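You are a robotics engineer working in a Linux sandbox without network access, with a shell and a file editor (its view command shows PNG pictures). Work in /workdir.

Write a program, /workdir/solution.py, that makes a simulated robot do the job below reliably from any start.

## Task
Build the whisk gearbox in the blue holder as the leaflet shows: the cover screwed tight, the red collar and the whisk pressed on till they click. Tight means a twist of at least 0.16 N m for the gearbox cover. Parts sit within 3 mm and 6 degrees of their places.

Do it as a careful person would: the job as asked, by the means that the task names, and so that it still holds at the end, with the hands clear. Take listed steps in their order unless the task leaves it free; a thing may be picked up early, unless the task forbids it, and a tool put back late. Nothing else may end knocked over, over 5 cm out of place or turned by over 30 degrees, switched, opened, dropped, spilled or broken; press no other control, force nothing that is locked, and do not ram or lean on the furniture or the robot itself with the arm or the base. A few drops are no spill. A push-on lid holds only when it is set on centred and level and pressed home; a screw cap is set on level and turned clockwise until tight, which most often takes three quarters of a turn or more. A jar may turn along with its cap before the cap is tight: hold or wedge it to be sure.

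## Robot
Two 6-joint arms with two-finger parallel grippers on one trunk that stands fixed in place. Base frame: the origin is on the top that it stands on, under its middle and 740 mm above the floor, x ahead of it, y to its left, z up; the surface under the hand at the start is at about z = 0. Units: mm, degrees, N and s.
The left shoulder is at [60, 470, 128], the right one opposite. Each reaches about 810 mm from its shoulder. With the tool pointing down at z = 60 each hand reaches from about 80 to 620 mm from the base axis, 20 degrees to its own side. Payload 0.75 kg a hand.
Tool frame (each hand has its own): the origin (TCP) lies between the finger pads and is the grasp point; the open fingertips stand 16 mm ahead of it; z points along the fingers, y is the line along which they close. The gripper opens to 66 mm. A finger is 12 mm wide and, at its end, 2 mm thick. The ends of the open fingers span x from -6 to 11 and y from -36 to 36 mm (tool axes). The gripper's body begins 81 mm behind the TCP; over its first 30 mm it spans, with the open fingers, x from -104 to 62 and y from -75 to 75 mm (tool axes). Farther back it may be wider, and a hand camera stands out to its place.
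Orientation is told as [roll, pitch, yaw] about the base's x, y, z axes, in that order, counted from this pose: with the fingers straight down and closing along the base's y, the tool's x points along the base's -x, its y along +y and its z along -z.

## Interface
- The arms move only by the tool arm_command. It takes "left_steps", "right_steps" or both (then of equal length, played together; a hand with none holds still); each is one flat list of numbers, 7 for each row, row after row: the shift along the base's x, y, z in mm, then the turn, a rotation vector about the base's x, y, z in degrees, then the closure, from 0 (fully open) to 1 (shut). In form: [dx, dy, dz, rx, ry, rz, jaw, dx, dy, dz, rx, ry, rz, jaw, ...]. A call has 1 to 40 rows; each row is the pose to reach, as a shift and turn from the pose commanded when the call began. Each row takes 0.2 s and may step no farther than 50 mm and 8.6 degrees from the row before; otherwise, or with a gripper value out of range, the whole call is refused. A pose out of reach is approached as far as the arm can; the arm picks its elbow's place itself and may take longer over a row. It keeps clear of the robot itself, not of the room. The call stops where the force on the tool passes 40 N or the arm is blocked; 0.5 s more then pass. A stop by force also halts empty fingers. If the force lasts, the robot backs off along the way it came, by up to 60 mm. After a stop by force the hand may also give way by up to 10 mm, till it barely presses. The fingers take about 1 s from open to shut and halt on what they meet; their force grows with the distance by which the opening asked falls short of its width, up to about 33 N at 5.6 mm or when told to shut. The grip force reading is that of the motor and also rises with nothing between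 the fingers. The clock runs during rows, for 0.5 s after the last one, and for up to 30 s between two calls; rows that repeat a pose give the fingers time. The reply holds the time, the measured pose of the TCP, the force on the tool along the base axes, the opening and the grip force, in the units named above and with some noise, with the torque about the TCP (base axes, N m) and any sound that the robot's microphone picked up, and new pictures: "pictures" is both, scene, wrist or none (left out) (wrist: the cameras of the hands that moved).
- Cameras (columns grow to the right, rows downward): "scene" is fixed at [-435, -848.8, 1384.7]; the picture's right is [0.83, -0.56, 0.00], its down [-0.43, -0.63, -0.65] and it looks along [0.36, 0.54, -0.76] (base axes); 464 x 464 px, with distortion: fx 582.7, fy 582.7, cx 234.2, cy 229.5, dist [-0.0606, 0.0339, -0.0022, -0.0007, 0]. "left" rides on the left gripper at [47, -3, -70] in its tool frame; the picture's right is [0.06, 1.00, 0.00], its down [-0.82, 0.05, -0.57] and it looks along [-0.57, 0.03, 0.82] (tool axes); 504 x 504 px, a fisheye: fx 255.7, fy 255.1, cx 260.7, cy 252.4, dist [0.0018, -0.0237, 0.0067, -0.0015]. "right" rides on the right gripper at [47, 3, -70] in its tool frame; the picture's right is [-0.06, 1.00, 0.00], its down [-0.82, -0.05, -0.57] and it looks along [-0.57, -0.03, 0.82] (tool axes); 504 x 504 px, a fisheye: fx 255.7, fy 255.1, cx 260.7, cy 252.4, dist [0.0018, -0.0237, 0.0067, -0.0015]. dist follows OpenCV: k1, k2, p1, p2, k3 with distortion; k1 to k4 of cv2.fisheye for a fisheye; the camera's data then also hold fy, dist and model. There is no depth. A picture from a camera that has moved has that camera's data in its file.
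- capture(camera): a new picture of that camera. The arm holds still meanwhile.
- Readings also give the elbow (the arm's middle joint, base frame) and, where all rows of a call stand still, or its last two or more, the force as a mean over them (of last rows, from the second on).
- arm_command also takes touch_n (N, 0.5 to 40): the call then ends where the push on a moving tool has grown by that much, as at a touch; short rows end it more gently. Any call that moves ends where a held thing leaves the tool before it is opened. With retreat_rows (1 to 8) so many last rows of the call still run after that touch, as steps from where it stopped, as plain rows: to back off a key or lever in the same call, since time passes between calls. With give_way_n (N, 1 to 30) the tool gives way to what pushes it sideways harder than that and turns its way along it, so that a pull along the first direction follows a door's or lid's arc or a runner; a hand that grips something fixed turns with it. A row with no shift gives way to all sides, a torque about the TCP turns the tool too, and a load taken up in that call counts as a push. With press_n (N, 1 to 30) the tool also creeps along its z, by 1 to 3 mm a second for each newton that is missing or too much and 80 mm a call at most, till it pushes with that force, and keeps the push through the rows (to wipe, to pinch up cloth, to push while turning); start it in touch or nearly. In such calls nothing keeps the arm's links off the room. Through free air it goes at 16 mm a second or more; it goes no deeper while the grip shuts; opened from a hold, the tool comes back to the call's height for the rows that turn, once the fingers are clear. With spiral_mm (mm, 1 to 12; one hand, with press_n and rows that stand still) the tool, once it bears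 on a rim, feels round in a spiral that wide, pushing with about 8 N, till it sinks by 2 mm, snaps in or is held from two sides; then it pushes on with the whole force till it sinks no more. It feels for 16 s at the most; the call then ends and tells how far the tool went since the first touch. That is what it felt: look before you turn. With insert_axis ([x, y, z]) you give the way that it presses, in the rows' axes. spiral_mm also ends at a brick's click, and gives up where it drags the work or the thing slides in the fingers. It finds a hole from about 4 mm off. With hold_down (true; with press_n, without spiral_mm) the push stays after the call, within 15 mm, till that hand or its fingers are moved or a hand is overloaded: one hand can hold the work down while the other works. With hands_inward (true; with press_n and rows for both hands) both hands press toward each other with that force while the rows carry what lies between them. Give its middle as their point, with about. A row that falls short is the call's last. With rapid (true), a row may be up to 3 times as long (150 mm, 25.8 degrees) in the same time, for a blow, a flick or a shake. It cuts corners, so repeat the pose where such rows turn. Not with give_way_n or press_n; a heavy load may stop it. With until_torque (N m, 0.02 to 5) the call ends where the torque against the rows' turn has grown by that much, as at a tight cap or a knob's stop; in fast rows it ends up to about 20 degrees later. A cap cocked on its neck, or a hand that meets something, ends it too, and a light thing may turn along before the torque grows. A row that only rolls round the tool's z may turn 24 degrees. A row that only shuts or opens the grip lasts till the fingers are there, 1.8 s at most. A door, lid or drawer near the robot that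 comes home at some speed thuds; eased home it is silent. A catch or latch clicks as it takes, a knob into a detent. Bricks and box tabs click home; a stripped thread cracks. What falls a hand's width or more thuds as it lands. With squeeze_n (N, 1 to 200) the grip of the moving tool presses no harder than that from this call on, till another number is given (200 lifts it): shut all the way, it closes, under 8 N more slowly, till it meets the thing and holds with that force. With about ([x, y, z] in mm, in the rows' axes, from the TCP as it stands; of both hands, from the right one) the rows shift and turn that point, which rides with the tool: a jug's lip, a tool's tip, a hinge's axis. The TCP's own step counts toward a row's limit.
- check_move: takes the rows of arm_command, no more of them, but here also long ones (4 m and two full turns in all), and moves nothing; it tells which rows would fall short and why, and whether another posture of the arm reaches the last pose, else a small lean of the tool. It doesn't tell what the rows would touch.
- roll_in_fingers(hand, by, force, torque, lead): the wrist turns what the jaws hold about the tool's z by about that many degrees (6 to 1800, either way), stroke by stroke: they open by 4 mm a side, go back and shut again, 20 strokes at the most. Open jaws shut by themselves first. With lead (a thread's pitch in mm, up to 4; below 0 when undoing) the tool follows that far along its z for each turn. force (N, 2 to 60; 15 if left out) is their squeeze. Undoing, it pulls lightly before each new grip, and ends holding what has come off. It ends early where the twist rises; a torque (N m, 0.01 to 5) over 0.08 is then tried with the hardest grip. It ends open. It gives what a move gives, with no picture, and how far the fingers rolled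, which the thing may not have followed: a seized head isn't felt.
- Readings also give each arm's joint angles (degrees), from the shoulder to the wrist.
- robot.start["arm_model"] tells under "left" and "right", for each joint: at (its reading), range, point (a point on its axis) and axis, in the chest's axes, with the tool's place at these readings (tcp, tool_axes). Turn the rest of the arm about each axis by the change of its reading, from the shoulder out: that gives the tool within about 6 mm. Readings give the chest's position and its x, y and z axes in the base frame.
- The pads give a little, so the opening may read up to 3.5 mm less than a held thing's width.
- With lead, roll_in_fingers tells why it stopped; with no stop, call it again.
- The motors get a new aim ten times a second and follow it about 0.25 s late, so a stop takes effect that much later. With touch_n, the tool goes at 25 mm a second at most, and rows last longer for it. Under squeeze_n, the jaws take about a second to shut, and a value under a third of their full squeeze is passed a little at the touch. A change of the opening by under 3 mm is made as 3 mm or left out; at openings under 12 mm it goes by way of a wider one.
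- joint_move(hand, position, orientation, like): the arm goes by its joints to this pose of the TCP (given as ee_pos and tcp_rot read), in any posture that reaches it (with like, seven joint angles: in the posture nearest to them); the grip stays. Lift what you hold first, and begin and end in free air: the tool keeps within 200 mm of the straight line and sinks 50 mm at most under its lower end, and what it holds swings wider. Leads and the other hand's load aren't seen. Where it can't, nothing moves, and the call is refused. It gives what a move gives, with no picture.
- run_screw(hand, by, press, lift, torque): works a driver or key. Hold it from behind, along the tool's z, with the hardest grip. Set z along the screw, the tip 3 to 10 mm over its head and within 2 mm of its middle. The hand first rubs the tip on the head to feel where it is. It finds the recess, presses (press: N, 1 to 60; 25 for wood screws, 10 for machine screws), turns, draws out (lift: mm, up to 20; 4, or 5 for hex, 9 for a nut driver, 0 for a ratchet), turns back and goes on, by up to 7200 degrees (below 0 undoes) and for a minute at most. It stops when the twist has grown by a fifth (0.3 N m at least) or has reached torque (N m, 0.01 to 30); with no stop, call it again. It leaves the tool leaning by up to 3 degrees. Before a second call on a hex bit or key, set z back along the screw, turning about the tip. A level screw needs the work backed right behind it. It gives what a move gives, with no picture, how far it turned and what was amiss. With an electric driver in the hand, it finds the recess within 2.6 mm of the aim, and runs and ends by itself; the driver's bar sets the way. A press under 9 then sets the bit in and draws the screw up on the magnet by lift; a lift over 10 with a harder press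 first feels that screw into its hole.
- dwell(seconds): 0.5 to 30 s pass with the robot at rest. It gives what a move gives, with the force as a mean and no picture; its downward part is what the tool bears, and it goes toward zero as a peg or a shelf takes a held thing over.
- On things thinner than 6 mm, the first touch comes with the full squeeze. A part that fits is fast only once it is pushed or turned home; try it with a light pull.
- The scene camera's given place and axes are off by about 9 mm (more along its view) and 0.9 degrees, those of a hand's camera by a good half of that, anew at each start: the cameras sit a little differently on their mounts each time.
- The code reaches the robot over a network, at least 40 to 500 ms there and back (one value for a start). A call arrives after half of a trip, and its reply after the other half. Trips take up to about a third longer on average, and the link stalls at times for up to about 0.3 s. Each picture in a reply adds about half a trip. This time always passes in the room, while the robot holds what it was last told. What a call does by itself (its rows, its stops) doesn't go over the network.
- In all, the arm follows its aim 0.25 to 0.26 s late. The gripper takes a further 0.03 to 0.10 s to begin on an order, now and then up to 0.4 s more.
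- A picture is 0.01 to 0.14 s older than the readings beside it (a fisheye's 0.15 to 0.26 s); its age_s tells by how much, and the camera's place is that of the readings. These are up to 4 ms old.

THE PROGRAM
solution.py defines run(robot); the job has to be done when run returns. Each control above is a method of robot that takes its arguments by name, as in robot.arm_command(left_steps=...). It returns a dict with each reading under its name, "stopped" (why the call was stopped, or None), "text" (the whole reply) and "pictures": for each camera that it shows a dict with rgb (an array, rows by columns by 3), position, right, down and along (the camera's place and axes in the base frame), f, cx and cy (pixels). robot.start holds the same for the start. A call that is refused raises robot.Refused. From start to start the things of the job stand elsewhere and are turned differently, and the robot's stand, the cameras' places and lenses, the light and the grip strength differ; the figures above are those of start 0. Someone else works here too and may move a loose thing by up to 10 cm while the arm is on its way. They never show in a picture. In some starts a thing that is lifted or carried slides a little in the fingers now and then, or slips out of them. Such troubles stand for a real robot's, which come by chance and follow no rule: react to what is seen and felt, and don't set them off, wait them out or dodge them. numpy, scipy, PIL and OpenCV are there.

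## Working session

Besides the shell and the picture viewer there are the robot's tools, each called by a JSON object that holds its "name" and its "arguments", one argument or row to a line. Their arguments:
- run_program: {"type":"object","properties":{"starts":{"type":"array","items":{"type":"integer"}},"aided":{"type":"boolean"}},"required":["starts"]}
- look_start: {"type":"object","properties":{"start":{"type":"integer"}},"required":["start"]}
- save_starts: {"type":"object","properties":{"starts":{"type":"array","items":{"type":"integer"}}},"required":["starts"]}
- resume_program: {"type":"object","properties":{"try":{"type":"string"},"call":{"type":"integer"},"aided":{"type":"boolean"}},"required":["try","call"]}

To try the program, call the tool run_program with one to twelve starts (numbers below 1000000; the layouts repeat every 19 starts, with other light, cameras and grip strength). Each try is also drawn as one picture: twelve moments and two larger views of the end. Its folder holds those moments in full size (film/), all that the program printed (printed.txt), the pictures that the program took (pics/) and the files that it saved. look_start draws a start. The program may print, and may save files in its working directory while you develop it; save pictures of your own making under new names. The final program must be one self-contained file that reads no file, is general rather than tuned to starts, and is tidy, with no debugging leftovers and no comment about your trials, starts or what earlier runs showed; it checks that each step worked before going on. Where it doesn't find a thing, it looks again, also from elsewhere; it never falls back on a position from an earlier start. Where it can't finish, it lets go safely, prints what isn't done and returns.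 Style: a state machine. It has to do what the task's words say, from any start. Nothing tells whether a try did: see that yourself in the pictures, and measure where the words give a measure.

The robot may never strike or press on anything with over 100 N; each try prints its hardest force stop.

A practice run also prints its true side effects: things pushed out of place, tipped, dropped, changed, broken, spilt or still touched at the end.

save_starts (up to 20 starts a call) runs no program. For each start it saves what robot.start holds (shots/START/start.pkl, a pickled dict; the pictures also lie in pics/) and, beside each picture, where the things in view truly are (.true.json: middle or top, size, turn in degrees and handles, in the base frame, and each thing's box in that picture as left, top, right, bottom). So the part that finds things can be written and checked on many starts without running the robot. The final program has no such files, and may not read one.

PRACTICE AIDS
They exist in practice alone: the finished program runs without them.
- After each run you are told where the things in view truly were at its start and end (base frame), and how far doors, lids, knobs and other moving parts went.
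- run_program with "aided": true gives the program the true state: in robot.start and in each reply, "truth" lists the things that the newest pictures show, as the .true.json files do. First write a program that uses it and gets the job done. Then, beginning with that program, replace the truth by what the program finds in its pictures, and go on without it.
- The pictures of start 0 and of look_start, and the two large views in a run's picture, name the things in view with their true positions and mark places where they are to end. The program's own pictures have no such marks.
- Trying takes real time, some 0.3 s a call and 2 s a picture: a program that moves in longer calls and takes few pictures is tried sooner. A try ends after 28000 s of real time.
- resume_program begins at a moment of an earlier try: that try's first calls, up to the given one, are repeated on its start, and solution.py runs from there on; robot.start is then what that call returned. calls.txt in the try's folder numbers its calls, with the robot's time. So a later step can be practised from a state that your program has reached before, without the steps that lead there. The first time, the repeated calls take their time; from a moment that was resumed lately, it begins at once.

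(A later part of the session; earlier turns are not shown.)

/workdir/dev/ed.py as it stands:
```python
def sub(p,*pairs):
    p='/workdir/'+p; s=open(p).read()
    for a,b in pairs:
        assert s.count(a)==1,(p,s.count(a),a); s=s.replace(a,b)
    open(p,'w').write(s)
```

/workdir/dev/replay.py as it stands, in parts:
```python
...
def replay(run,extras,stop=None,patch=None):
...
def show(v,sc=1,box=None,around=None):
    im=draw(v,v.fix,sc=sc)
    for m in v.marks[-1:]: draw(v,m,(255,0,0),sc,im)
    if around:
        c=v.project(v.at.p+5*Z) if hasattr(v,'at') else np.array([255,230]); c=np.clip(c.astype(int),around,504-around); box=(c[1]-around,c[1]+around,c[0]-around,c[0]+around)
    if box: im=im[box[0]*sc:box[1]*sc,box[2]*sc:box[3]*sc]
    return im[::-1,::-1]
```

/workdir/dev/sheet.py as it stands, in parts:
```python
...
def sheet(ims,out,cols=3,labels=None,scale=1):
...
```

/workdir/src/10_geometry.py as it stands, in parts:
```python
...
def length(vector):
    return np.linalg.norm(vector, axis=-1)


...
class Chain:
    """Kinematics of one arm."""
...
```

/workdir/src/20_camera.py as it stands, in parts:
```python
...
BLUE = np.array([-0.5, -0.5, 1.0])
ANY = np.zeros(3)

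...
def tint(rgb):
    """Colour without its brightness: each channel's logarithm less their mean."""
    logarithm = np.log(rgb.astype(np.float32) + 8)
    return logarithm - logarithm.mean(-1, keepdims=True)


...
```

```bash
cd /workdir; cat src/50_parts.py dev/hook.py dev/x1.py dev/load.py dev/replay.py dev/ed.py
```

```text
# ---------------------------------------------------------------- parts

class Shape:
    """A round part with its foot at z = 0.

    drums: (radius, top) of its stacked cylinders; rings: circles that show all round; rims: circles that
    show only where the wall below them is hidden; rough: circles too ragged to measure by.
    """

    def __init__(self, drums, rings=(), rims=(), rough=(), walls=(), blur=0.6):
        self.drums, self.walls, self.blur = drums, walls, blur
        self.rings, self.rims, self.rough = ([Edges.circle(*circle) for circle in group] for group in (rings, rims, rough))
        self.radius, self.height = max(radius for radius, _ in drums), drums[-1][1]

    def edges(self, pose, eye, rough=False):
        eye = pose.inverse()(eye)
        edges = self.rings + [rim[rim.wall_seen(eye) < 0.03] for rim in self.rims] + (self.rough if rough else [])
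        for radius, low, high, colour in self.walls:
            spread = np.arccos(min(1.0, radius / length(eye[:2]))) / RAD
            for side in (1, -1):
                ends = radius * towards(heading(eye) + side * spread) + np.outer([low, high][::side], Z)
                edges.append(Edges.line(*ends, colour, 12, 1))
        edges = Edges.join(*edges)
        for radius, top in self.drums:
            beside = length(edges.points[:, :2]) > radius + 0.5
            edges = edges[~(beside & behind_cylinder(edges.points, eye, np.zeros(3), radius + 1, top))]
        return edges.placed(pose)

    def hull(self, pose):
        feet = [0.0] + [top for _, top in self.drums]
        return pose(np.vstack([Edges.circle(radius + 1, z, ANY, 16).points
                               for (radius, top), foot in zip(self.drums, feet) for z in (foot, top)]))

    def search(self, view, pose, offsets):
        """How well the part shows at each of these offsets from the pose, from -1 to 1."""
        edges = self.edges(pose, view.pose.p, rough=True)
        along = unit(view.project(edges.points + 0.05 * edges.tangents) - view.project(edges.points))
        across = 1.5 * along[:, ::-1] * [-1, 1]
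        pixels = view.project(edges.points + offsets[:, None])
        change = view.colours(pixels - across) - view.colours(pixels + across)
        strength = np.where(edges.colour.any(1), dot(change, edges.colour), length(change) / 1.7)
        clear = view.is_clear(pixels)
        return (np.tanh(strength / 25) * clear).sum(1) / np.maximum(clear.sum(1), len(edges) / 2)

    def locate(self, view, pose, spans, slack):
        """Finds the part within spans of the pose along the pose's x and y, and measures its place.

        slack: how far it may lie from that plane. Gives its pose and the share of its edges that fit.
        """
        grids = np.meshgrid(*(np.arange(-span, span + 0.1, 0.5) for span in spans))
        offsets = np.stack([grid.ravel() for grid in grids], 1) @ pose.R.T[:2]
        start = pose = pose + offsets[self.search(view, pose, offsets).argmax()]
        stiffness = pose.R @ np.diag([0.1, 0.1, slack ** -2]) @ pose.R.T
        view = view.blurred(self.blur)
        for reach in (4, 3, 2, 2):
            edges = view.visible(self.edges(pose, view.pose.p))
            if len(edges) < 10:
                return pose, 0.0
            distance, slope, found = view.match(edges, reach, 4)
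            weight = edge_weights(distance, found, reach)
            pose = pose + np.linalg.solve(stiffness + slope.T @ (slope * weight[:, None]),
                                          slope.T @ (weight * distance) - stiffness @ (pose.p - start.p))
        return pose, float((found & (np.abs(distance) < 0.8)).mean())


class Part:
    """What is known beforehand of one kind of part.

    width, grip: where the fingertips take it, as its width there and the height above its foot;
    meet, seat: the height of its foot where it first meets the build and where it is home.
    """

    def __init__(self, name, shape, width, grip, meet, seat):
        self.name, self.shape, self.width, self.grip, self.meet, self.seat = name, shape, width, grip, meet, seat


PINION = Part('brass pinion', Shape([(2.5, 9), (6.3, 18)], rings=[(5.7, 18, RED + BRIGHT)], blur=1.8), 12, 11.5, 36, 27)
WHITE_PLANET = Part('white planet gear', Shape([(7.6, 9)], rings=[(2.05, 9, -BRIGHT, 24)],
                                               rough=[(6.9, 9, BRIGHT + RED)]), 13, 2.5, 46, 36)
BELL = Part('yellow bell gear', Shape([(22.5, 12), (6.3, 26)], rims=[(22.5, 12, -BLUE, 72)]), 45, 5.5, 46, 36)
DECK = Part('pin deck', Shape([(25.6, 16), (2, 26)], rings=[(6.8, 16, -BRIGHT, 36)], rims=[(25.6, 16, ANY, 72)]),
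            51, 7, 49, 36)
BLACK_PLANET = Part('black planet gear', Shape([(7.6, 9)], rings=[(2.05, 9, -BRIGHT, 24)],
                                               rough=[(6.9, 9, -BRIGHT)]), 13, 2.5, 62, 52)
SPINDLE = Part('spindle gear', Shape([(22.5, 12), (4.9, 40)], rings=[(3.0, 40, -BRIGHT, 24)],
                                     rims=[(22.5, 12, ANY, 72)]), 45, 4.5, 62, 53)
BUSH = Part('brass bush', Shape([(7.7, 9)], rings=[(7.7, 9, BRIGHT - BLUE), (5.2, 9, BLUE - BRIGHT, 32)]), 15, 2.5, 93, 65)
BEARING = Part('spindle bearing', Shape([(11.7, 8)], rings=[(10.2, 8, -BRIGHT), (7.2, 8, BRIGHT, 36), (5.3, 8, -BRIGHT, 32)]),
               23, 2.5, 93, 74)
COVER = Part('gearbox cover', Shape([(28.5, 42), (15, 56), (10.5, 68)], rings=[(5.2, 68, -BRIGHT, 36)],
                                    rough=[(10.5, 68, BRIGHT, 24)]), 57, 25, 94, 26.5)
COLLAR = Part('nose collar', Shape([(14.6, 10.5)], rings=[(5.8, 10.5, -RED, 36)], rims=[(14.6, 10.5, RED)]), 29, 2.5, 94.5, 86)

# ================= development hooks
import sys, os, pickle, glob, json, traceback
np.set_printoptions(precision=1, suppress=True, linewidth=200)
OUT = open('out.txt', 'w', buffering=1)
def note(*a): print(*a, file=OUT)
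class Logged:
    def __init__(s, robot):
        s.r = robot; s.start = robot.start; s.Refused = robot.Refused; s.n = 0; s.f = open('log.pkl', 'wb'); s.truth = {}
        s.dump(('start', {}, robot.start))
    def dump(s, x): pickle.dump(x, s.f); s.f.flush()
    def __getattr__(s, name):
        fn = getattr(s.r, name)
        def call(**k):
            try: o = fn(**k)
            except s.Refused as e:
                s.n += 1; s.dump((name, k, {'refused': str(e)})); note('REFUSED', name, e); raise
            s.n += 1; s.dump((name, k, o))
            if o.get('truth'): s.truth = o['truth']
            return o
        return call
def start_number(): return int(os.path.basename(os.getcwd()).split('start')[1].split('_')[0])
def layout_truth():
    T = {}
    for f in sorted(glob.glob(f'/workdir/shots/{start_number() % 19}/pics/*.true.json')):
        for t in json.load(open(f))['things']:
            if all(length(np.array(t['centre']) - u['centre']) > 5 for u in T.get(t['name'], [])): T.setdefault(t['name'], []).append(t)
    return T
TIP = np.array([4.1, 0, 15.6])
def hand_at(tip, axes): return Pose(tip - axes @ TIP, axes)
def said(a): return ' | '.join(l for l in a.reply['text'].split('\n') if not l.startswith(('left_', 'right_', 'chest', 'left joints', 'right joints', 'clock')))
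def run(robot):
    robot = Logged(robot); T = layout_truth(); B = Belief()
    H = Holder(B); bt = Tray(B, (116, 110), BLUE); wt = Tray(B, (115, 110), RED + BRIGHT)
    A = {s: Arm(robot, s, B, [H, bt, wt]) for s in ('left', 'right')}
    H.put((250, 10), 0)
    wide = (30, 30, 20, 20, 12, 8, 5, 3, 2)
    def travel(a, goal, z, **k):
        up = a.tool.at_height(max(z, a.tool.p[2])); over = goal.at_height(max(z, goal.p[2]))
        return a.follow(a.line(up, 25) + a.line(over, 30, up) + a.line(goal, 20, over), **k)
    def truth(name, near):
        c = [t for t in robot.truth if t['name'] == name]
        if not c: return None
        t = min(c, key=lambda t: length(np.array(t['centre'][:2]) - near[:2])); return t['centre'], t['tilt'], t['yaw']
    park = {'left': Pose([230, 300, 200], tool_axes(0)), 'right': Pose([230, -300, 200], tool_axes(0))}
    for s, a in A.items():
        a.eye.fit_fingers(robot.start['pictures'][s], a.opening, (25, 20, 15, 10, 6, 4, 3, 2, 2)); a.move(park[s])
    for s, sg in (('right', -1), ('left', 1)):
        a = A[s]
        a.move(Pose([290, 10, 200], tool_axes(0)), look=True); a.look(wide)
        a.move(Pose([270, 10, 110], tool_axes(-50 * sg)), look=True); a.look(wide)
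        (bt.put((178, 244), -72) if sg > 0 else wt.put((217, -244), -109)); a.move(Pose([240, 245 * sg, 170], tool_axes(0)), look=True); note(a.look(wide).matched.values())
        a.move(park[s])
    def do(a, part, t, target, yaw0, yaw1, floor=4, miss=(0, 0), force=6):
        note('=====', part.name, 'call', robot.n)
        pose = Pose([t['centre'][0], t['centre'][1], floor]); a.asked_opening = min(66, part.width + 22)
        hold = lambda pose: hand_at(pose.p + part.grip * Z, tool_axes(yaw0))
        top = part.shape.height - part.grip + 8
        travel(a, hold(pose) + max(top, 22) * Z, 125, look=True); v = a.look()
        pose, q = part.shape.locate(v, pose, (9, 9), 0.1); note('found', pose.p, q, truth(part.name, pose.p))
        a.move(hold(pose) + 8 * Z, 6, look=True); v = a.look()
        pose, q = part.shape.locate(v, pose, (3, 3), 0.1); note('found', pose.p, q, 'err', (hold(pose) + 8 * Z).gap(a.tool))
        a.settle(hold(pose), (1.5, 2, 1.2)); note(robot.n, 'grasp err', hold(pose).gap(a.tool), a.reading('force'))
        a.set_opening(0); a.load = part.shape.hull(a.tool.inverse() @ pose); v = a.look()
        pose, q = part.shape.locate(v, Pose(pose.p, turn(yaw0 * Z)), (3, 3), 0.1); inh = a.tool.inverse() @ pose
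        note('gripped', a.opening, a.reading('finger_force'), 'in hand', inh.p, q, truth(part.name, pose.p))
        want = lambda z: Pose(H.pose(target) + z * Z, turn(yaw1 * Z)) @ inh.inverse()
        def measure(tag):
            nonlocal inh
            v = a.look(); p, q = part.shape.locate(v, a.tool @ inh, (2, 2), 0.3); inh = a.tool.inverse() @ p
            e = np.r_[p.p - H.pose(target), turn_vector(p.R @ turn(-yaw1 * Z))]
            note(tag, robot.n, 'part', e, 'inh', inh.p, round(q, 2), 'F', a.reading('force'), 'op', a.opening, truth(part.name, p.p), list(v.matched.values())[0], a.reply['stopped']); return e
        travel(a, want(part.meet + 12), max(125, want(part.meet + 12).p[2] + 15, 150 * (part is COVER)), look=True); e = measure('over')
        a.settle(want(part.meet + 3) + np.r_[miss, 0], (1, 1, 2), 3); a.stand(look=True); measure('hover')
        t0 = a.reply['clock']; a.stand(10, True, press_n=force, spiral_mm=4); measure('spiral'); note('   ', round(a.reply['clock'] - t0, 1), said(a))
        if (a.tool @ inh).p[2] > part.seat + 2.5 or part is COLLAR: a.stand(10, True, press_n=20 if part is COLLAR else force); measure('press'); note('   ', said(a))
        if part is COVER:
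            for k in range(2):
                a.read(robot.roll_in_fingers(hand=a.side, by=540, force=15, torque=0.25, lead=2)); note('roll', robot.n, a.tool.p - H.pose(target), a.opening, a.reading('wrist_torque'), said(a))
                a.asked_opening = 66; a.stand(look=True); note(truth(part.name, H.pose.p))
        a.set_opening(min(66, part.width + (4 if part is PINION else 9))); a.load = None; note('released', a.opening, a.tool.p - H.pose(target), said(a))
        goal = a.tool + max(35, part.meet - part.seat + 25, part.shape.height) * Z; a.move(goal, 5, look=True); v = a.look()
        p, q = part.shape.locate(v, Pose(H.pose(target) + part.seat * Z), (3, 3), 5); note('RESULT', p.p - H.pose(target), round(q, 2), truth(part.name, p.p))
        H.built.append((length(np.array(target)) + part.shape.drums[0][0], part.seat + part.shape.drums[0][1])); H.built.append((part.shape.drums[-1][0], part.seat + part.shape.height))
    L, R = A['left'], A['right']; O = np.zeros(3)
    try:
        do(L, PINION, T['brass pinion'][0], O, -45, -60, 0, (1.5, 1.5))
        for t, (ang, yaw) in zip(sorted(T['white planet gear'], key=lambda t: t['centre'][1])[:2] + [min(T['black planet gear'], key=lambda t: t['centre'][1])], ((0, 0), (120, -60), (240, -120))):
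            do(L, WHITE_PLANET if 'white' in t['name'] else BLACK_PLANET, t, 12.6 * towards(ang), -30, yaw, miss=2.5 * towards(ang + 90)[:2]) if 'white' in t['name'] else None
        travel(L, park['left'], 150)
        do(R, BELL, T['yellow bell gear'][0], O, 30, 60, miss=(2, -1))
        do(R, DECK, T['pin deck'][0], O, 41, 60)
        travel(R, park['right'], 150)
        for t, (ang, yaw) in zip(sorted(T['black planet gear'], key=lambda t: t['centre'][1]), ((0, 0), (120, -60), (240, -120))):
            do(L, BLACK_PLANET, t, 12.6 * towards(ang), -30, yaw, miss=ang / 100 * towards(-ang)[:2])
        travel(L, park['left'], 150)
        do(R, SPINDLE, T['spindle gear'][0], O, 30, 60)
        travel(R, park['right'], 150)
        do(L, BUSH, T['brass bush'][0], O, -30, -60, miss=(1.5, 0))
        do(L, BEARING, T['spindle bearing'][0], O, -30, -60, miss=(0, 1.5))
        travel(L, park['left'], 170)
        do(R, COVER, T['gearbox cover'][0], O, 30, 60)
        travel(R, park['right'], 170)
        do(L, COLLAR, T['nose collar'][0], O, -30, -60)
        travel(L, park['left'], 170)
    except Exception: note(traceback.format_exc())
import glob,sys,pickle,os,json
sys.path.insert(0,'/workdir/dev')
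for _f in sorted(glob.glob('/workdir/src/*.py')): exec(compile(open(_f).read(),_f,'exec'),globals())
from sheet import sheet
np.set_printoptions(precision=2,suppress=True,linewidth=200)
def draw(v,P,col=(255,255,0),sc=1,im=None,r=12):
    im=cv2.resize(v.rgb,None,fx=sc,fy=sc,interpolation=cv2.INTER_CUBIC) if im is None else im
    if len(P):
        for u in v.project(np.asarray(P,float)): cv2.circle(im,tuple(int(k) for k in np.round(((u+.5)*sc-.5)*16)),r,col,-1,cv2.LINE_AA,4)
    return im
def rect(v,c,u,w,half,res,step=5,gamma=1):
    "rectified picture of the plane through c with axes u (right), w (up)"
    g=np.arange(-half,half,res); B,A=np.meshgrid(-g,g,indexing='ij')
    uv=v.project(np.array(c,float)+A[...,None]*u+B[...,None]*w).astype(np.float32)
    im=cv2.remap(v.rgb,uv[...,0],uv[...,1],cv2.INTER_CUBIC); im=(255*(im/255.)**gamma).astype(np.uint8)
    if step:
        for x in np.arange(-(half//step)*step,half-res,step):
            k=int(round((x+half)/res)); col=(0,255,255) if x else (255,0,0); im[k,::6]=col; im[::6,k]=col
    return im
def readlog(run):
    f=open(f'/workdir/runs/{run}/log.pkl','rb'); L=[]
    while True:
        try: L.append(pickle.load(f))
        except EOFError: return L
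def told(s,h): return Pose(s[h+'_ee_pos'],tool_axes(*s[h+'_tcp_rot'][::-1]))
def joints_of(C,s,h): 
    q=np.array(s[h+'_joint angles'])[Chain.JOINTS]; e=C.solve(told(s,h),q); return q if e is None else e
def torques(C,s,h,q):
    p,P,A=C.links(q); return np.cross(A,(p.p-P)/1000)@np.array(s[h+'_force'])+A@np.array(s[h+'_wrist_torque'])
from load import *
import load, tempfile
class Done(BaseException): pass
class Fake:
    class Refused(Exception): pass
    def __init__(s,L,stop=None): s.L=L; s.start=L[0][2]; s.i=0; s.stop=stop or len(L)-1
    def __getattr__(s,name):
        def call(**k):
            s.i+=1
            if s.i>s.stop: raise Done()
            n,_,o=s.L[s.i]
            if n!=name: print('diverged at',s.i,n,name); raise Done()
            if 'refused' in o: raise s.Refused(o['refused'])
            return o
        return call
def replay(run,extras,stop=None,patch=None):
    L=readlog(run); G=load.__dict__; d=f'/tmp/rp/{run}'; os.makedirs(d,exist_ok=True); cwd=os.getcwd(); os.chdir(d)
    for f in ['hook']+extras: exec(compile(open(f'/workdir/dev/{f}.py').read(),f,'exec'),G)
    G['Logged'].dump=lambda *a:None
    R=Fake(L,stop); V={}; see=Eye.see
    def spy(self,picture,joints,opening,fixtures,*a,**k):
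        v=see(self,picture,joints,opening,fixtures,*a,**k); v.fix=np.vstack([v.visible(f.edges(v.pose.p)).points for f in fixtures]+[np.zeros((0,3))]); v.marks=[]; V[R.i]=v; return v
    Eye.see=spy; loc=Shape.locate
    def spy2(self,view,*a,**k):
        out=loc(self,view,*a,**k); view.marks.append(view.visible(self.edges(out[0],view.pose.p)).points); view.at=out[0]; return out
    Shape.locate=spy2
    if patch: patch(G)
    try: G['run'](R)
    except Done: pass
    Eye.see=see; Shape.locate=loc; os.chdir(cwd); np.set_printoptions(precision=2); return V,L
def show(v,sc=1,box=None,around=None):
    im=draw(v,v.fix,sc=sc)
    for m in v.marks[-1:]: draw(v,m,(255,0,0),sc,im)
    if around:
        c=v.project(v.at.p+5*Z) if hasattr(v,'at') else np.array([255,230]); c=np.clip(c.astype(int),around,504-around); box=(c[1]-around,c[1]+around,c[0]-around,c[0]+around)
    if box: im=im[box[0]*sc:box[1]*sc,box[2]*sc:box[3]*sc]
    return im[::-1,::-1]
def sub(p,*pairs):
    p='/workdir/'+p; s=open(p).read()
    for a,b in pairs:
        assert s.count(a)==1,(p,s.count(a),a); s=s.replace(a,b)
    open(p,'w').write(s)
```

View /workdir/start0/pics/000_scene.png

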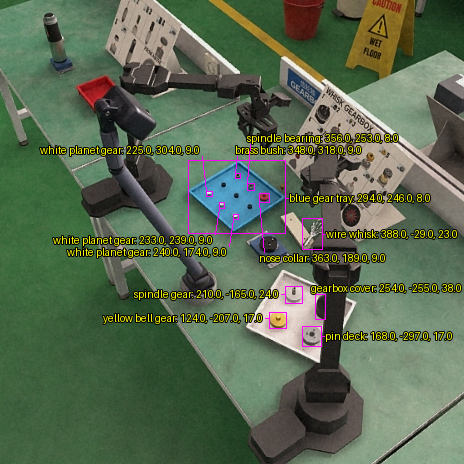

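```bash
cd /workdir; ls runs runs/011* runs/013* v | head -150; cat dev/sheet.py; python -c "
import json,glob
for f in sorted(glob.glob('shots/0/pics/*.true.json')):
    d=json.load(open(f)); print(f, d.keys())
    for t in d['things']: print('  ',t)
"
```

```text
runs:
002_start11
003_start4
004_start5
006_start5
007_start24
007_start5
008_start24
008_start5
009_start5
010_start5
011_start24
011_start5
012_start1
012_start5
013_start24
013_start5

runs/011_start24:
calls.txt
film
film.png
log.pkl
out.txt
pics
printed.txt
solution.py

runs/011_start5:
calls.txt
film
film.png
log.pkl
out.txt
pics
printed.txt
solution.py

runs/013_start24:
calls.txt
film
film.png
log.pkl
out.txt
pics
printed.txt
solution.py

runs/013_start5:
calls.txt
film
film.png
log.pkl
out.txt
pics
printed.txt
solution.py

v:
a.png
a0.png
a6.png
b.png
m_left_0.png
m_left_12.png
m_left_18.png
m_left_6.png
m_right_0.png
m_right_12.png
m_right_18.png
m_right_6.png
m_scene_0.png
m_scene_12.png
m_scene_18.png
m_scene_6.png
import sys,pickle,numpy as np,cv2
def sheet(ims,out,cols=3,labels=None,scale=1):
    ims=[cv2.resize(np.ascontiguousarray(i),None,fx=scale,fy=scale,interpolation=cv2.INTER_CUBIC) if scale!=1 else np.ascontiguousarray(i) for i in ims]
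    h=max(i.shape[0] for i in ims); w=max(i.shape[1] for i in ims)
    rows=(len(ims)+cols-1)//cols
    M=np.zeros((h*rows,w*cols,3),np.uint8)
    for j,i in enumerate(ims):
        i=i.copy()
        if labels: cv2.putText(i,str(labels[j]),(4,14),0,0.45,(255,255,0),1,cv2.LINE_AA)
        M[(j//cols)*h:(j//cols)*h+i.shape[0],(j%cols)*w:(j%cols)*w+i.shape[1]]=i
    cv2.imwrite(out,M[...,::-1])
def pics(run):
    L=pickle.load(open(f'/workdir/runs/{run}/log.pkl','rb'))
    return [(i,t,list(o['pictures'].values())[0]) for i,(t,o) in enumerate(L) if t.startswith('cap')]
shots/0/pics/000_left.true.json dict_keys(['time_s', 'things'])
   {'name': 'brass pinion', 'centre': [438.0, 190.0, 9.0], 'size': [12.0, 12.0, 18.0], 'yaw': 21.0, 'tilt': 0, 'foot_top_z': [0.0, 18.0], 'box': [241, 206, 253, 218]}
   {'name': 'yellow bell gear', 'centre': [124.0, -207.0, 17.0], 'size': [45.0, 45.0, 26.0], 'yaw': -64.0, 'tilt': 0, 'foot_top_z': [4.0, 30.0]}
   {'name': 'pin deck', 'centre': [168.0, -297.0, 17.0], 'size': [51.0, 51.0, 26.0], 'yaw': -64.0, 'tilt': 0, 'foot_top_z': [4.0, 30.0]}
   {'name': 'spindle gear', 'centre': [210.0, -165.0, 24.0], 'size': [45.0, 45.0, 40.0], 'yaw': -64.0, 'tilt': 0, 'foot_top_z': [4.0, 44.0], 'box': [7, 44, 58, 103]}
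   {'name': 'brass bush', 'centre': [348.0, 318.0, 9.0], 'size': [15.0, 15.0, 9.0], 'yaw': -83.0, 'tilt': 0, 'foot_top_z': [4.0, 13.0], 'box': [354, 148, 370, 164]}
   {'name': 'spindle bearing', 'centre': [356.0, 253.0, 8.0], 'size': [23.0, 23.0, 8.0], 'yaw': -83.0, 'tilt': 0, 'foot_top_z': [4.0, 12.0], 'box': [296, 141, 319, 164]}
   {'name': 'white planet gear', 'centre': [225.0, 304.0, 9.0], 'size': [13.0, 13.0, 9.0], 'yaw': -83.0, 'tilt': 0, 'foot_top_z': [4.0, 13.0], 'box': [357, 44, 378, 63]}
   {'name': 'black planet gear', 'centre': [287.0, 311.0, 9.0], 'size': [13.0, 13.0, 9.0], 'yaw': -83.0, 'tilt': 0, 'foot_top_z': [4.0, 13.0], 'box': [357, 96, 376, 113]}
   {'name': 'white planet gear', 'centre': [233.0, 239.0, 9.0], 'size': [13.0, 13.0, 9.0], 'yaw': -83.0, 'tilt': 0, 'foot_top_z': [4.0, 13.0], 'box': [299, 38, 317, 55]}
   {'name': 'black planet gear', 'centre': [294.0, 246.0, 9.0], 'size': [13.0, 13.0, 9.0], 'yaw': -83.0, 'tilt': 0, 'foot_top_z': [4.0, 13.0], 'box': [301, 92, 317, 107]}
   {'name': 'white planet gear', 'centre': [240.0, 174.0, 9.0], 'size': [13.0, 13.0, 9.0], 'yaw': -83.0, 'tilt': 0, 'foot_top_z': [4.0, 13.0], 'box': [237, 40, 253, 54]}
   {'name': 'black planet gear', 'centre': [302.0, 182.0, 9.0], 'size': [13.0, 13.0, 9.0], 'yaw': -83.0, 'tilt': 0, 'foot_top_z': [4.0, 13.0], 'box': [240, 93, 255, 106]}
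   {'name': 'gearbox cover', 'centre': [254.0, -255.0, 38.0], 'size': [57.0, 57.0, 68.0], 'yaw': -64.0, 'tilt': 0, 'foot_top_z': [4.0, 72.0], 'box': [-3, 82, 29, 133]}
   {'name': 'nose collar', 'centre': [363.0, 189.0, 9.0], 'size': [29.0, 29.0, 10.0], 'yaw': -83.0, 'tilt': 0, 'foot_top_z': [4.0, 15.0], 'box': [235, 139, 263, 167]}
   {'name': 'wire whisk', 'centre': [388.0, -29.0, 23.0], 'size': [43.0, 43.0, 139.0], 'yaw': -51.0, 'tilt': 94, 'foot_top_z': [-8.0, 55.0], 'box': [53, 114, 132, 220]}
   {'name': 'blue gear tray', 'centre': [294.0, 246.0, 8.0], 'size': [220.0, 210.0, 16.0], 'yaw': -83.0, 'tilt': 0, 'foot_top_z': [0.0, 16.0], 'box': [167, 4, 463, 207]}
shots/0/pics/000_right.true.json dict_keys(['time_s', 'things'])
   {'name': 'brass pinion', 'centre': [438.0, 190.0, 9.0], 'size': [12.0, 12.0, 18.0], 'yaw': 21.0, 'tilt': 0, 'foot_top_z': [0.0, 18.0], 'box': [450, 219, 460, 230]}
   {'name': 'yellow bell gear', 'centre': [124.0, -207.0, 17.0], 'size': [45.0, 45.0, 26.0], 'yaw': -64.0, 'tilt': 0, 'foot_top_z': [4.0, 30.0], 'box': [147, -22, 186, -6]}
   {'name': 'pin deck', 'centre': [168.0, -297.0, 17.0], 'size': [51.0, 51.0, 26.0], 'yaw': -64.0, 'tilt': 0, 'foot_top_z': [4.0, 30.0], 'box': [60, -10, 139, 59]}
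   {'name': 'spindle gear', 'centre': [210.0, -165.0, 24.0], 'size': [45.0, 45.0, 40.0], 'yaw': -64.0, 'tilt': 0, 'foot_top_z': [4.0, 44.0], 'box': [173, 2, 228, 46]}
   {'name': 'brass bush', 'centre': [348.0, 318.0, 9.0], 'size': [15.0, 15.0, 9.0], 'yaw': -83.0, 'tilt': 0, 'foot_top_z': [4.0, 13.0], 'box': [511, 177, 522, 191]}
   {'name': 'spindle bearing', 'centre': [356.0, 253.0, 8.0], 'size': [23.0, 23.0, 8.0], 'yaw': -83.0, 'tilt': 0, 'foot_top_z': [4.0, 12.0], 'box': [487, 170, 503, 191]}
   {'name': 'white planet gear', 'centre': [225.0, 304.0, 9.0], 'size': [13.0, 13.0, 9.0], 'yaw': -83.0, 'tilt': 0, 'foot_top_z': [4.0, 13.0]}
   {'name': 'black planet gear', 'centre': [287.0, 311.0, 9.0], 'size': [13.0, 13.0, 9.0], 'yaw': -83.0, 'tilt': 0, 'foot_top_z': [4.0, 13.0], 'box': [517, 142, 529, 159]}
   {'name': 'white planet gear', 'centre': [233.0, 239.0, 9.0], 'size': [13.0, 13.0, 9.0], 'yaw': -83.0, 'tilt': 0, 'foot_top_z': [4.0, 13.0], 'box': [496, 93, 514, 117]}
   {'name': 'black planet gear', 'centre': [294.0, 246.0, 9.0], 'size': [13.0, 13.0, 9.0], 'yaw': -83.0, 'tilt': 0, 'foot_top_z': [4.0, 13.0], 'box': [495, 135, 509, 152]}
   {'name': 'white planet gear', 'centre': [240.0, 174.0, 9.0], 'size': [13.0, 13.0, 9.0], 'yaw': -83.0, 'tilt': 0, 'foot_top_z': [4.0, 13.0], 'box': [468, 83, 488, 105]}
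   {'name': 'black planet gear', 'centre': [302.0, 182.0, 9.0], 'size': [13.0, 13.0, 9.0], 'yaw': -83.0, 'tilt': 0, 'foot_top_z': [4.0, 13.0], 'box': [467, 128, 483, 146]}
   {'name': 'gearbox cover', 'centre': [254.0, -255.0, 38.0], 'size': [57.0, 57.0, 68.0], 'yaw': -64.0, 'tilt': 0, 'foot_top_z': [4.0, 72.0], 'box': [78, 35, 164, 110]}
   {'name': 'nose collar', 'centre': [363.0, 189.0, 9.0], 'size': [29.0, 29.0, 10.0], 'yaw': -83.0, 'tilt': 0, 'foot_top_z': [4.0, 15.0], 'box': [457, 164, 480, 192]}
   {'name': 'wire whisk', 'centre': [388.0, -29.0, 23.0], 'size': [43.0, 43.0, 139.0], 'yaw': -51.0, 'tilt': 94, 'foot_top_z': [-8.0, 55.0], 'box': [303, 120, 354, 227]}
   {'name': 'blue gear tray', 'centre': [294.0, 246.0, 8.0], 'size': [220.0, 210.0, 16.0], 'yaw': -83.0, 'tilt': 0, 'foot_top_z': [0.0, 16.0], 'box': [384, 15, 542, 225]}
shots/0/pics/000_scene.true.json dict_keys(['time_s', 'things'])
   {'name': 'brass pinion', 'centre': [438.0, 190.0, 9.0], 'size': [12.0, 12.0, 18.0], 'yaw': 21.0, 'tilt': 0, 'foot_top_z': [0.0, 18.0]}
   {'name': 'yellow bell gear', 'centre': [124.0, -207.0, 17.0], 'size': [45.0, 45.0, 26.0], 'yaw': -64.0, 'tilt': 0, 'foot_top_z': [4.0, 30.0], 'box': [269, 312, 286, 328]}
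   {'name': 'pin deck', 'centre': [168.0, -297.0, 17.0], 'size': [51.0, 51.0, 26.0], 'yaw': -64.0, 'tilt': 0, 'foot_top_z': [4.0, 30.0], 'box': [302, 326, 321, 346]}
   {'name': 'spindle gear', 'centre': [210.0, -165.0, 24.0], 'size': [45.0, 45.0, 40.0], 'yaw': -64.0, 'tilt': 0, 'foot_top_z': [4.0, 44.0], 'box': [285, 286, 302, 303]}
   {'name': 'brass bush', 'centre': [348.0, 318.0, 9.0], 'size': [15.0, 15.0, 9.0], 'yaw': -83.0, 'tilt': 0, 'foot_top_z': [4.0, 13.0], 'box': [235, 173, 240, 178]}
   {'name': 'spindle bearing', 'centre': [356.0, 253.0, 8.0], 'size': [23.0, 23.0, 8.0], 'yaw': -83.0, 'tilt': 0, 'foot_top_z': [4.0, 12.0], 'box': [247, 183, 254, 190]}
   {'name': 'white planet gear', 'centre': [225.0, 304.0, 9.0], 'size': [13.0, 13.0, 9.0], 'yaw': -83.0, 'tilt': 0, 'foot_top_z': [4.0, 13.0], 'box': [206, 191, 212, 196]}
   {'name': 'black planet gear', 'centre': [287.0, 311.0, 9.0], 'size': [13.0, 13.0, 9.0], 'yaw': -83.0, 'tilt': 0, 'foot_top_z': [4.0, 13.0]}
   {'name': 'white planet gear', 'centre': [233.0, 239.0, 9.0], 'size': [13.0, 13.0, 9.0], 'yaw': -83.0, 'tilt': 0, 'foot_top_z': [4.0, 13.0], 'box': [219, 202, 224, 208]}
   {'name': 'black planet gear', 'centre': [294.0, 246.0, 9.0], 'size': [13.0, 13.0, 9.0], 'yaw': -83.0, 'tilt': 0, 'foot_top_z': [4.0, 13.0]}
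   {'name': 'white planet gear', 'centre': [240.0, 174.0, 9.0], 'size': [13.0, 13.0, 9.0], 'yaw': -83.0, 'tilt': 0, 'foot_top_z': [4.0, 13.0], 'box': [233, 214, 238, 219]}
   {'name': 'black planet gear', 'centre': [302.0, 182.0, 9.0], 'size': [13.0, 13.0, 9.0], 'yaw': -83.0, 'tilt': 0, 'foot_top_z': [4.0, 13.0]}
   {'name': 'gearbox cover', 'centre': [254.0, -255.0, 38.0], 'size': [57.0, 57.0, 68.0], 'yaw': -64.0, 'tilt': 0, 'foot_top_z': [4.0, 72.0], 'box': [315, 294, 325, 319]}
   {'name': 'nose collar', 'centre': [363.0, 189.0, 9.0], 'size': [29.0, 29.0, 10.0], 'yaw': -83.0, 'tilt': 0, 'foot_top_z': [4.0, 15.0], 'box': [259, 193, 269, 202]}
   {'name': 'wire whisk', 'centre': [388.0, -29.0, 23.0], 'size': [43.0, 43.0, 139.0], 'yaw': -51.0, 'tilt': 94, 'foot_top_z': [-8.0, 55.0], 'box': [302, 218, 322, 249]}
   {'name': 'blue gear tray', 'centre': [294.0, 246.0, 8.0], 'size': [220.0, 210.0, 16.0], 'yaw': -83.0, 'tilt': 0, 'foot_top_z': [0.0, 16.0], 'box': [188, 160, 285, 233]}
```

```bash
cd /workdir; cat > dev/t_tray.py <<'E'
from replay import *
ims=[]
for run in ('013_start5','013_start24','011_start24'):
    V,L=replay(run,['x1'],stop=12)
    for k,v in V.items(): print(run,k,list(v.matched.values()))
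    ks=list(V)
    ims+=[show(V[ks[2]]),show(V[ks[5]])]
sheet(ims,'/workdir/v/a.png',3)
E
cd dev; python t_tray.py
```

```text
013_start5 3 [(100, 100)]
013_start5 4 [(117, 117)]
013_start5 5 [(34, 35), (79, 79)]
013_start5 7 [(102, 102), (17, 17)]
013_start5 8 [(115, 115), (21, 21)]
013_start5 9 [(39, 39), (46, 70), 0]
013_start5 11 [0, 0, 0]
013_start5 12 [0, 0, 0]
013_start24 3 [(108, 112)]
013_start24 4 [(113, 113)]
013_start24 5 [(39, 39), (80, 80)]
013_start24 7 [(102, 102), (18, 18)]
013_start24 8 [(110, 110), (17, 17)]
013_start24 9 [(40, 41), (43, 69), 0]
013_start24 11 [0, 0, 0]
013_start24 12 [0, 0, 0]
011_start24 3 [(111, 112)]
011_start24 4 [(110, 110)]
011_start24 5 [(36, 37), (80, 80)]
011_start24 7 [(102, 102), (18, 18)]
011_start24 8 [(109, 109), (17, 17)]
011_start24 9 [(37, 39), (64, 70), 0]
011_start24 11 [0, 0, 0]
011_start24 12 [0, 0, 0]
```

View /workdir/v/a.png

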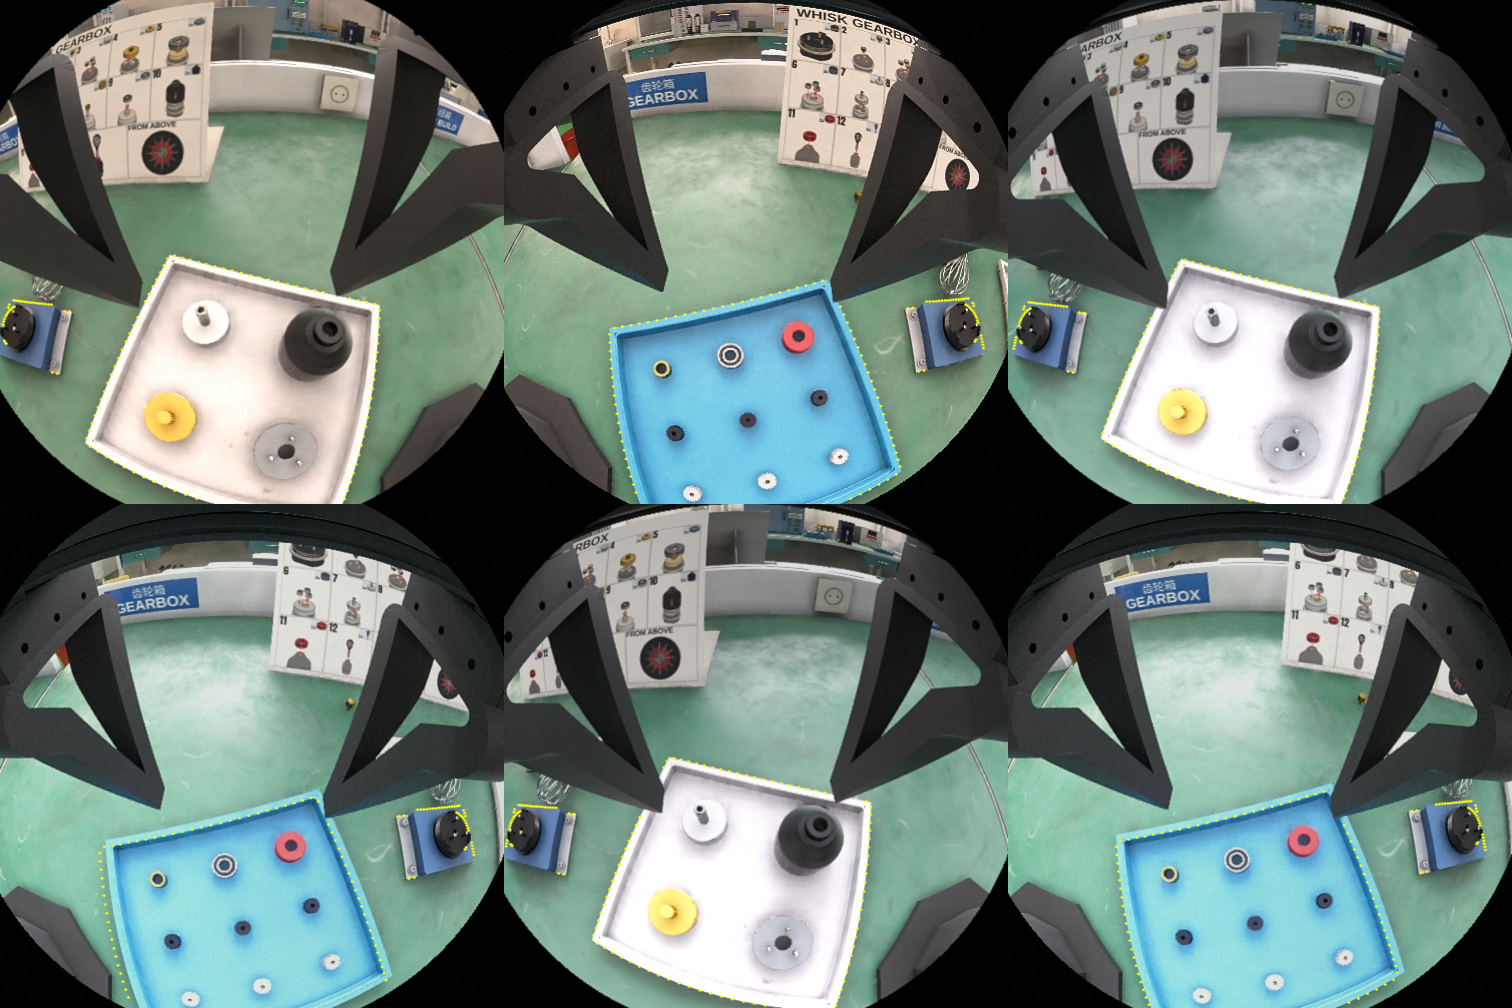

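```bash
cd /workdir; python - <<'E'
import sys; sys.path.insert(0,'dev')
from ed import sub
sub('src/20_camera.py',("ANY = np.zeros(3)","NOT_GREEN = np.array([0.0, -1.0, 1.0])\nANY = np.zeros(3)"))
sub('dev/x1.py',("(116, 110), BLUE)","(116, 110), NOT_GREEN)"))
E
cd dev; python t_tray.py | grep ' 9 '; cat > t_lay.py <<'E'
from load import *
s=pickle.load(open('/workdir/shots/0/start.pkl','rb')); C=Chain(s,'left'); print(C.limits.tolist(), C.zero, C.points, C.axes)
print(s.keys())
for n in range(19):
    T={}
    for f in sorted(glob.glob(f'/workdir/shots/{n}/pics/*.true.json')):
        for t in json.load(open(f))['things']:
            if all(length(np.array(t['centre']) - u['centre']) > 5 for u in T.get(t['name'], [])): T.setdefault(t['name'], []).append(t)
    if n==0: print(list(T))
    g=lambda k:(*[int(x) for x in T[k][0]['centre']],int(T[k][0]['yaw']),T[k][0]['tilt']) if k in T else None
    print(n,*[ (k[:8],g(k)) for k in T if k not in('yellow bell gear','pin deck','spindle gear','brass bush','spindle bearing','white planet gear','black planet gear','gearbox cover','nose collar','blue gear tray')])
E
python t_lay.py
```

```text
013_start5 9 [(39, 39), (50, 64), 0]
013_start24 9 [(40, 40), (42, 64), 0]
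011_start24 9 [(38, 38), (40, 68), 0]
[[-175.0, 175.0], [-104.0, 70.0], [2.0, 178.0], [-175.0, 175.0], [-105.0, 126.0], [-175.0, 175.0]] [40.15  5.23 83.87 -0.01 91.79 39.94] [[ 59.81 470.22  80.  ]
 [ 59.81 470.22 128.  ]
 [126.03 414.35 421.4 ]
 [278.99 285.51 424.5 ]
 [355.41 221.04 426.1 ]
 [354.21 222.14 321.3 ]] [[ 0.    0.   -1.  ]
 [ 0.64  0.76  0.  ]
 [ 0.64  0.76  0.  ]
 [-0.76  0.64 -0.02]
 [ 0.64  0.76  0.  ]
 [ 0.01 -0.01  1.  ]]
dict_keys(['stopped', 'text', 'clock', 'left_ee_pos', 'left_tcp_rot', 'left_force', 'left_wrist_torque', 'left_opening', 'left_finger_force', 'left_joint angles', 'left_elbow', 'right_ee_pos', 'right_tcp_rot', 'right_force', 'right_wrist_torque', 'right_opening', 'right_finger_force', 'right_joint angles', 'right_elbow', 'chest position', 'chest axes', 'pictures', 'arm_model'])
['brass pinion', 'yellow bell gear', 'pin deck', 'spindle gear', 'brass bush', 'spindle bearing', 'white planet gear', 'black planet gear', 'gearbox cover', 'nose collar', 'wire whisk', 'blue gear tray']
0 ('brass pi', (438, 190, 9, 21, 0)) ('wire whi', (388, -29, 23, -51, 94))
1 ('brass pi', (413, -211, 9, 154, 0)) ('wire whi', (291, -158, 15, -104, 81)) ('gear bas', (200, -40, 26, -90, 0))
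2 ('brass pi', (162, -147, 9, -139, 0)) ('wire whi', (358, 39, 15, -91, 81)) ('white ge', (307, -256, 8, -85, 0))
3 ('brass pi', (322, -48, 9, -71, 0)) ('wire whi', (299, 115, 15, -125, 81))
4 ('brass pi', (225, -57, 9, 141, 0)) ('wire whi', (284, -37, 24, 18, 94)) ('leaflet', (520, -33, 133, -81, 0))
5 ('brass pi', (461, 98, 9, 29, 0)) ('wire whi', (347, -44, 24, 61, 95)) ('gear bas', (250, 10, 26, -90, 0))
6 ('brass pi', (377, 267, 9, 56, 0)) ('wire whi', (175, -121, 15, -132, 81)) ('whisk bl', (325, -40, 9, -90, 0))
7 ('brass pi', (298, 62, 9, 93, 0)) ('wire whi', (126, 12, 15, 158, 81))
8 ('brass pi', (123, -81, 9, 138, 0)) ('wire whi', (21, -205, 15, -168, 81))
9 ('brass pi', (157, 64, 9, 10, 0)) ('wire whi', (401, 27, 23, -23, 93)) ('whisk bl', (348, 20, 9, -84, 0))
10 ('brass pi', (450, 160, 9, -124, 0)) ('wire whi', (405, 2, 24, -40, 93))
11 ('brass pi', (108, -7, 9, -52, 0)) ('wire whi', (331, -32, 77, -97, 0)) ('white ge', (303, -212, 8, -91, 0))
12 ('brass pi', (425, 264, 9, -111, 0)) ('wire whi', (359, 43, 23, 156, 93)) ('whisk bl', (398, 52, 9, -94, 0))
13 ('brass pi', (444, -14, 9, -167, 0)) ('wire whi', (425, -173, 15, 38, 81)) ('whisk bl', (375, 10, 9, -90, 0))
14 ('brass pi', (179, 13, 15, 147, 0)) ('wire whi', (341, -44, 23, 51, 92))
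15 ('brass pi', (143, -38, 9, 72, 0)) ('wire whi', (346, -93, 26, 8, 97)) ('gear bas', (200, -40, 26, -90, 0))
16 ('brass pi', (361, 7, 9, -162, 0)) ('wire whi', (346, -132, 24, 138, 94)) ('whisk bl', (375, -90, 9, -90, 0))
17 ('brass pi', (-4, 233, 9, -126, 0)) ('wire whi', (317, 74, 15, -8, 81))
18 ('brass pi', (311, 58, 9, 28, 0)) ('wire whi', (211, -14, 15, -179, 81)) ('leaflet', (484, 25, 133, -103, 0))
```

```bash
cd /workdir/dev; cat > t_tray.py <<'E'
from replay import *
ims=[]
for run in ('013_start5','013_start24'):
    V,L=replay(run,['x1'],stop=10)
    v=V[9]; ims.append(show(v))
    t=tint(v.smooth); g=np.clip(128+300*(t[...,2]-t[...,1]),0,255).astype(np.uint8); ims.append(np.dstack([g]*3)[::-1,::-1])
    g=np.clip(128+1.5*(v.smooth[...,2]-v.smooth[...,1]),0,255).astype(np.uint8); ims.append(np.dstack([g]*3)[::-1,::-1])
sheet(ims,'/workdir/v/a.png',3)
E
python t_tray.py
```

```text
(no output)
```

View /workdir/v/a.png

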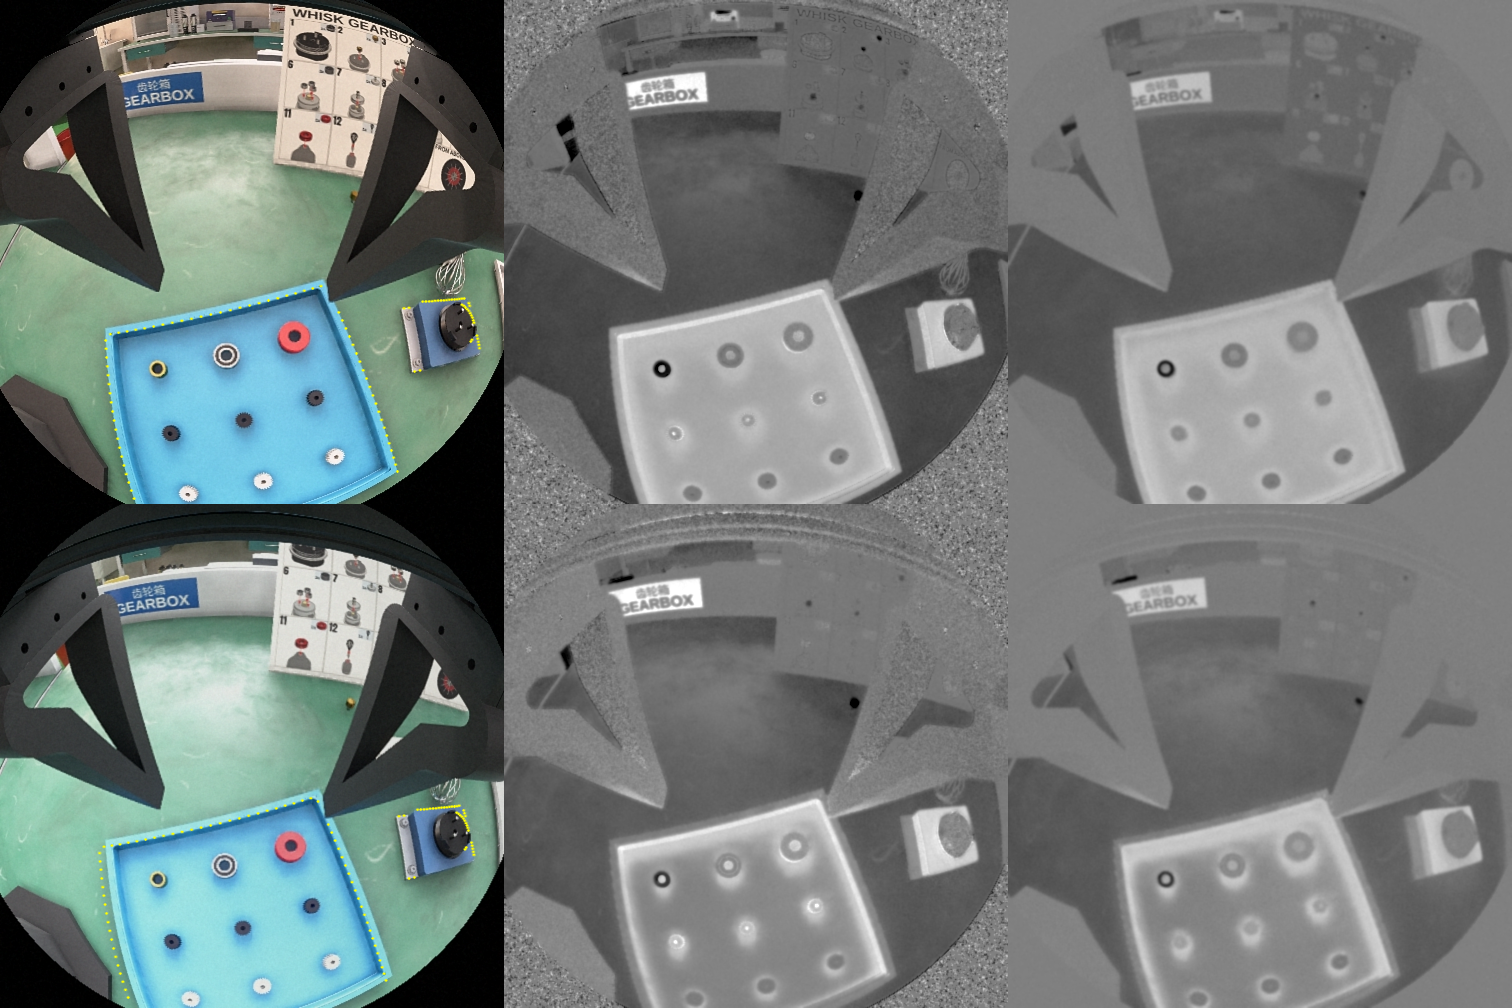

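```bash
cd /workdir/dev; cat > t_tint.py <<'E'
from load import *
rows=[];ims=[]
for n in range(22):
    s=pickle.load(open(f'/workdir/shots/{n}/start.pkl','rb'))
    for h in ('left','right'):
        rgb=s['pictures'][h]['rgb']; sm=cv2.GaussianBlur(rgb.astype(np.float32),(0,0),1.2); t=tint(sm)
        gr,gb=t[...,1]-t[...,0],t[...,1]-t[...,2]
        m=(gr>.1)&(gb>.03)&(sm[...,1]>70); m[330:]=0
        f=np.zeros_like(m); f[290:305,50:90]=1; f[290:305,430:470]=1; f&=sm.max(2)<110
        rows.append([n,np.median(gr[m]),np.median(gb[m]),*np.percentile(gb[m],[10,90]),np.median(gr[f]),np.median(gb[f]),np.median(sm[...,1][m]),np.median(sm[...,1][f])])
        if n in(1,3,8,11,14,20) :
            g=(np.clip(np.minimum(gr,gb),0,.15)/.15*255).astype(np.uint8); ims.append(np.hstack([rgb[::-1,::-1],np.dstack([g]*3)[::-1,::-1]])[::2,::2])
r=np.array(rows); print('min',r.min(0)); print('med',np.median(r,0)); print('max',r.max(0)); d=r[:,1:3]-r[:,5:7]; print('table-finger',d.min(0),d.max(0),d.std(0),r[:,1:3].std(0))
sheet(ims,'/workdir/v/a.png',3)
E
python t_tint.py
```

```text
min [  0.     0.17   0.06   0.04   0.08  -0.12  -0.08 111.49  24.24]
med [ 10.5    0.26   0.14   0.12   0.16  -0.02   0.02 149.8   49.74]
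max [ 21.     0.37   0.21   0.19   0.23   0.11   0.09 194.65  72.36]
table-finger [0.22 0.1 ] [0.32 0.15] [0.02 0.01] [0.04 0.04]
```

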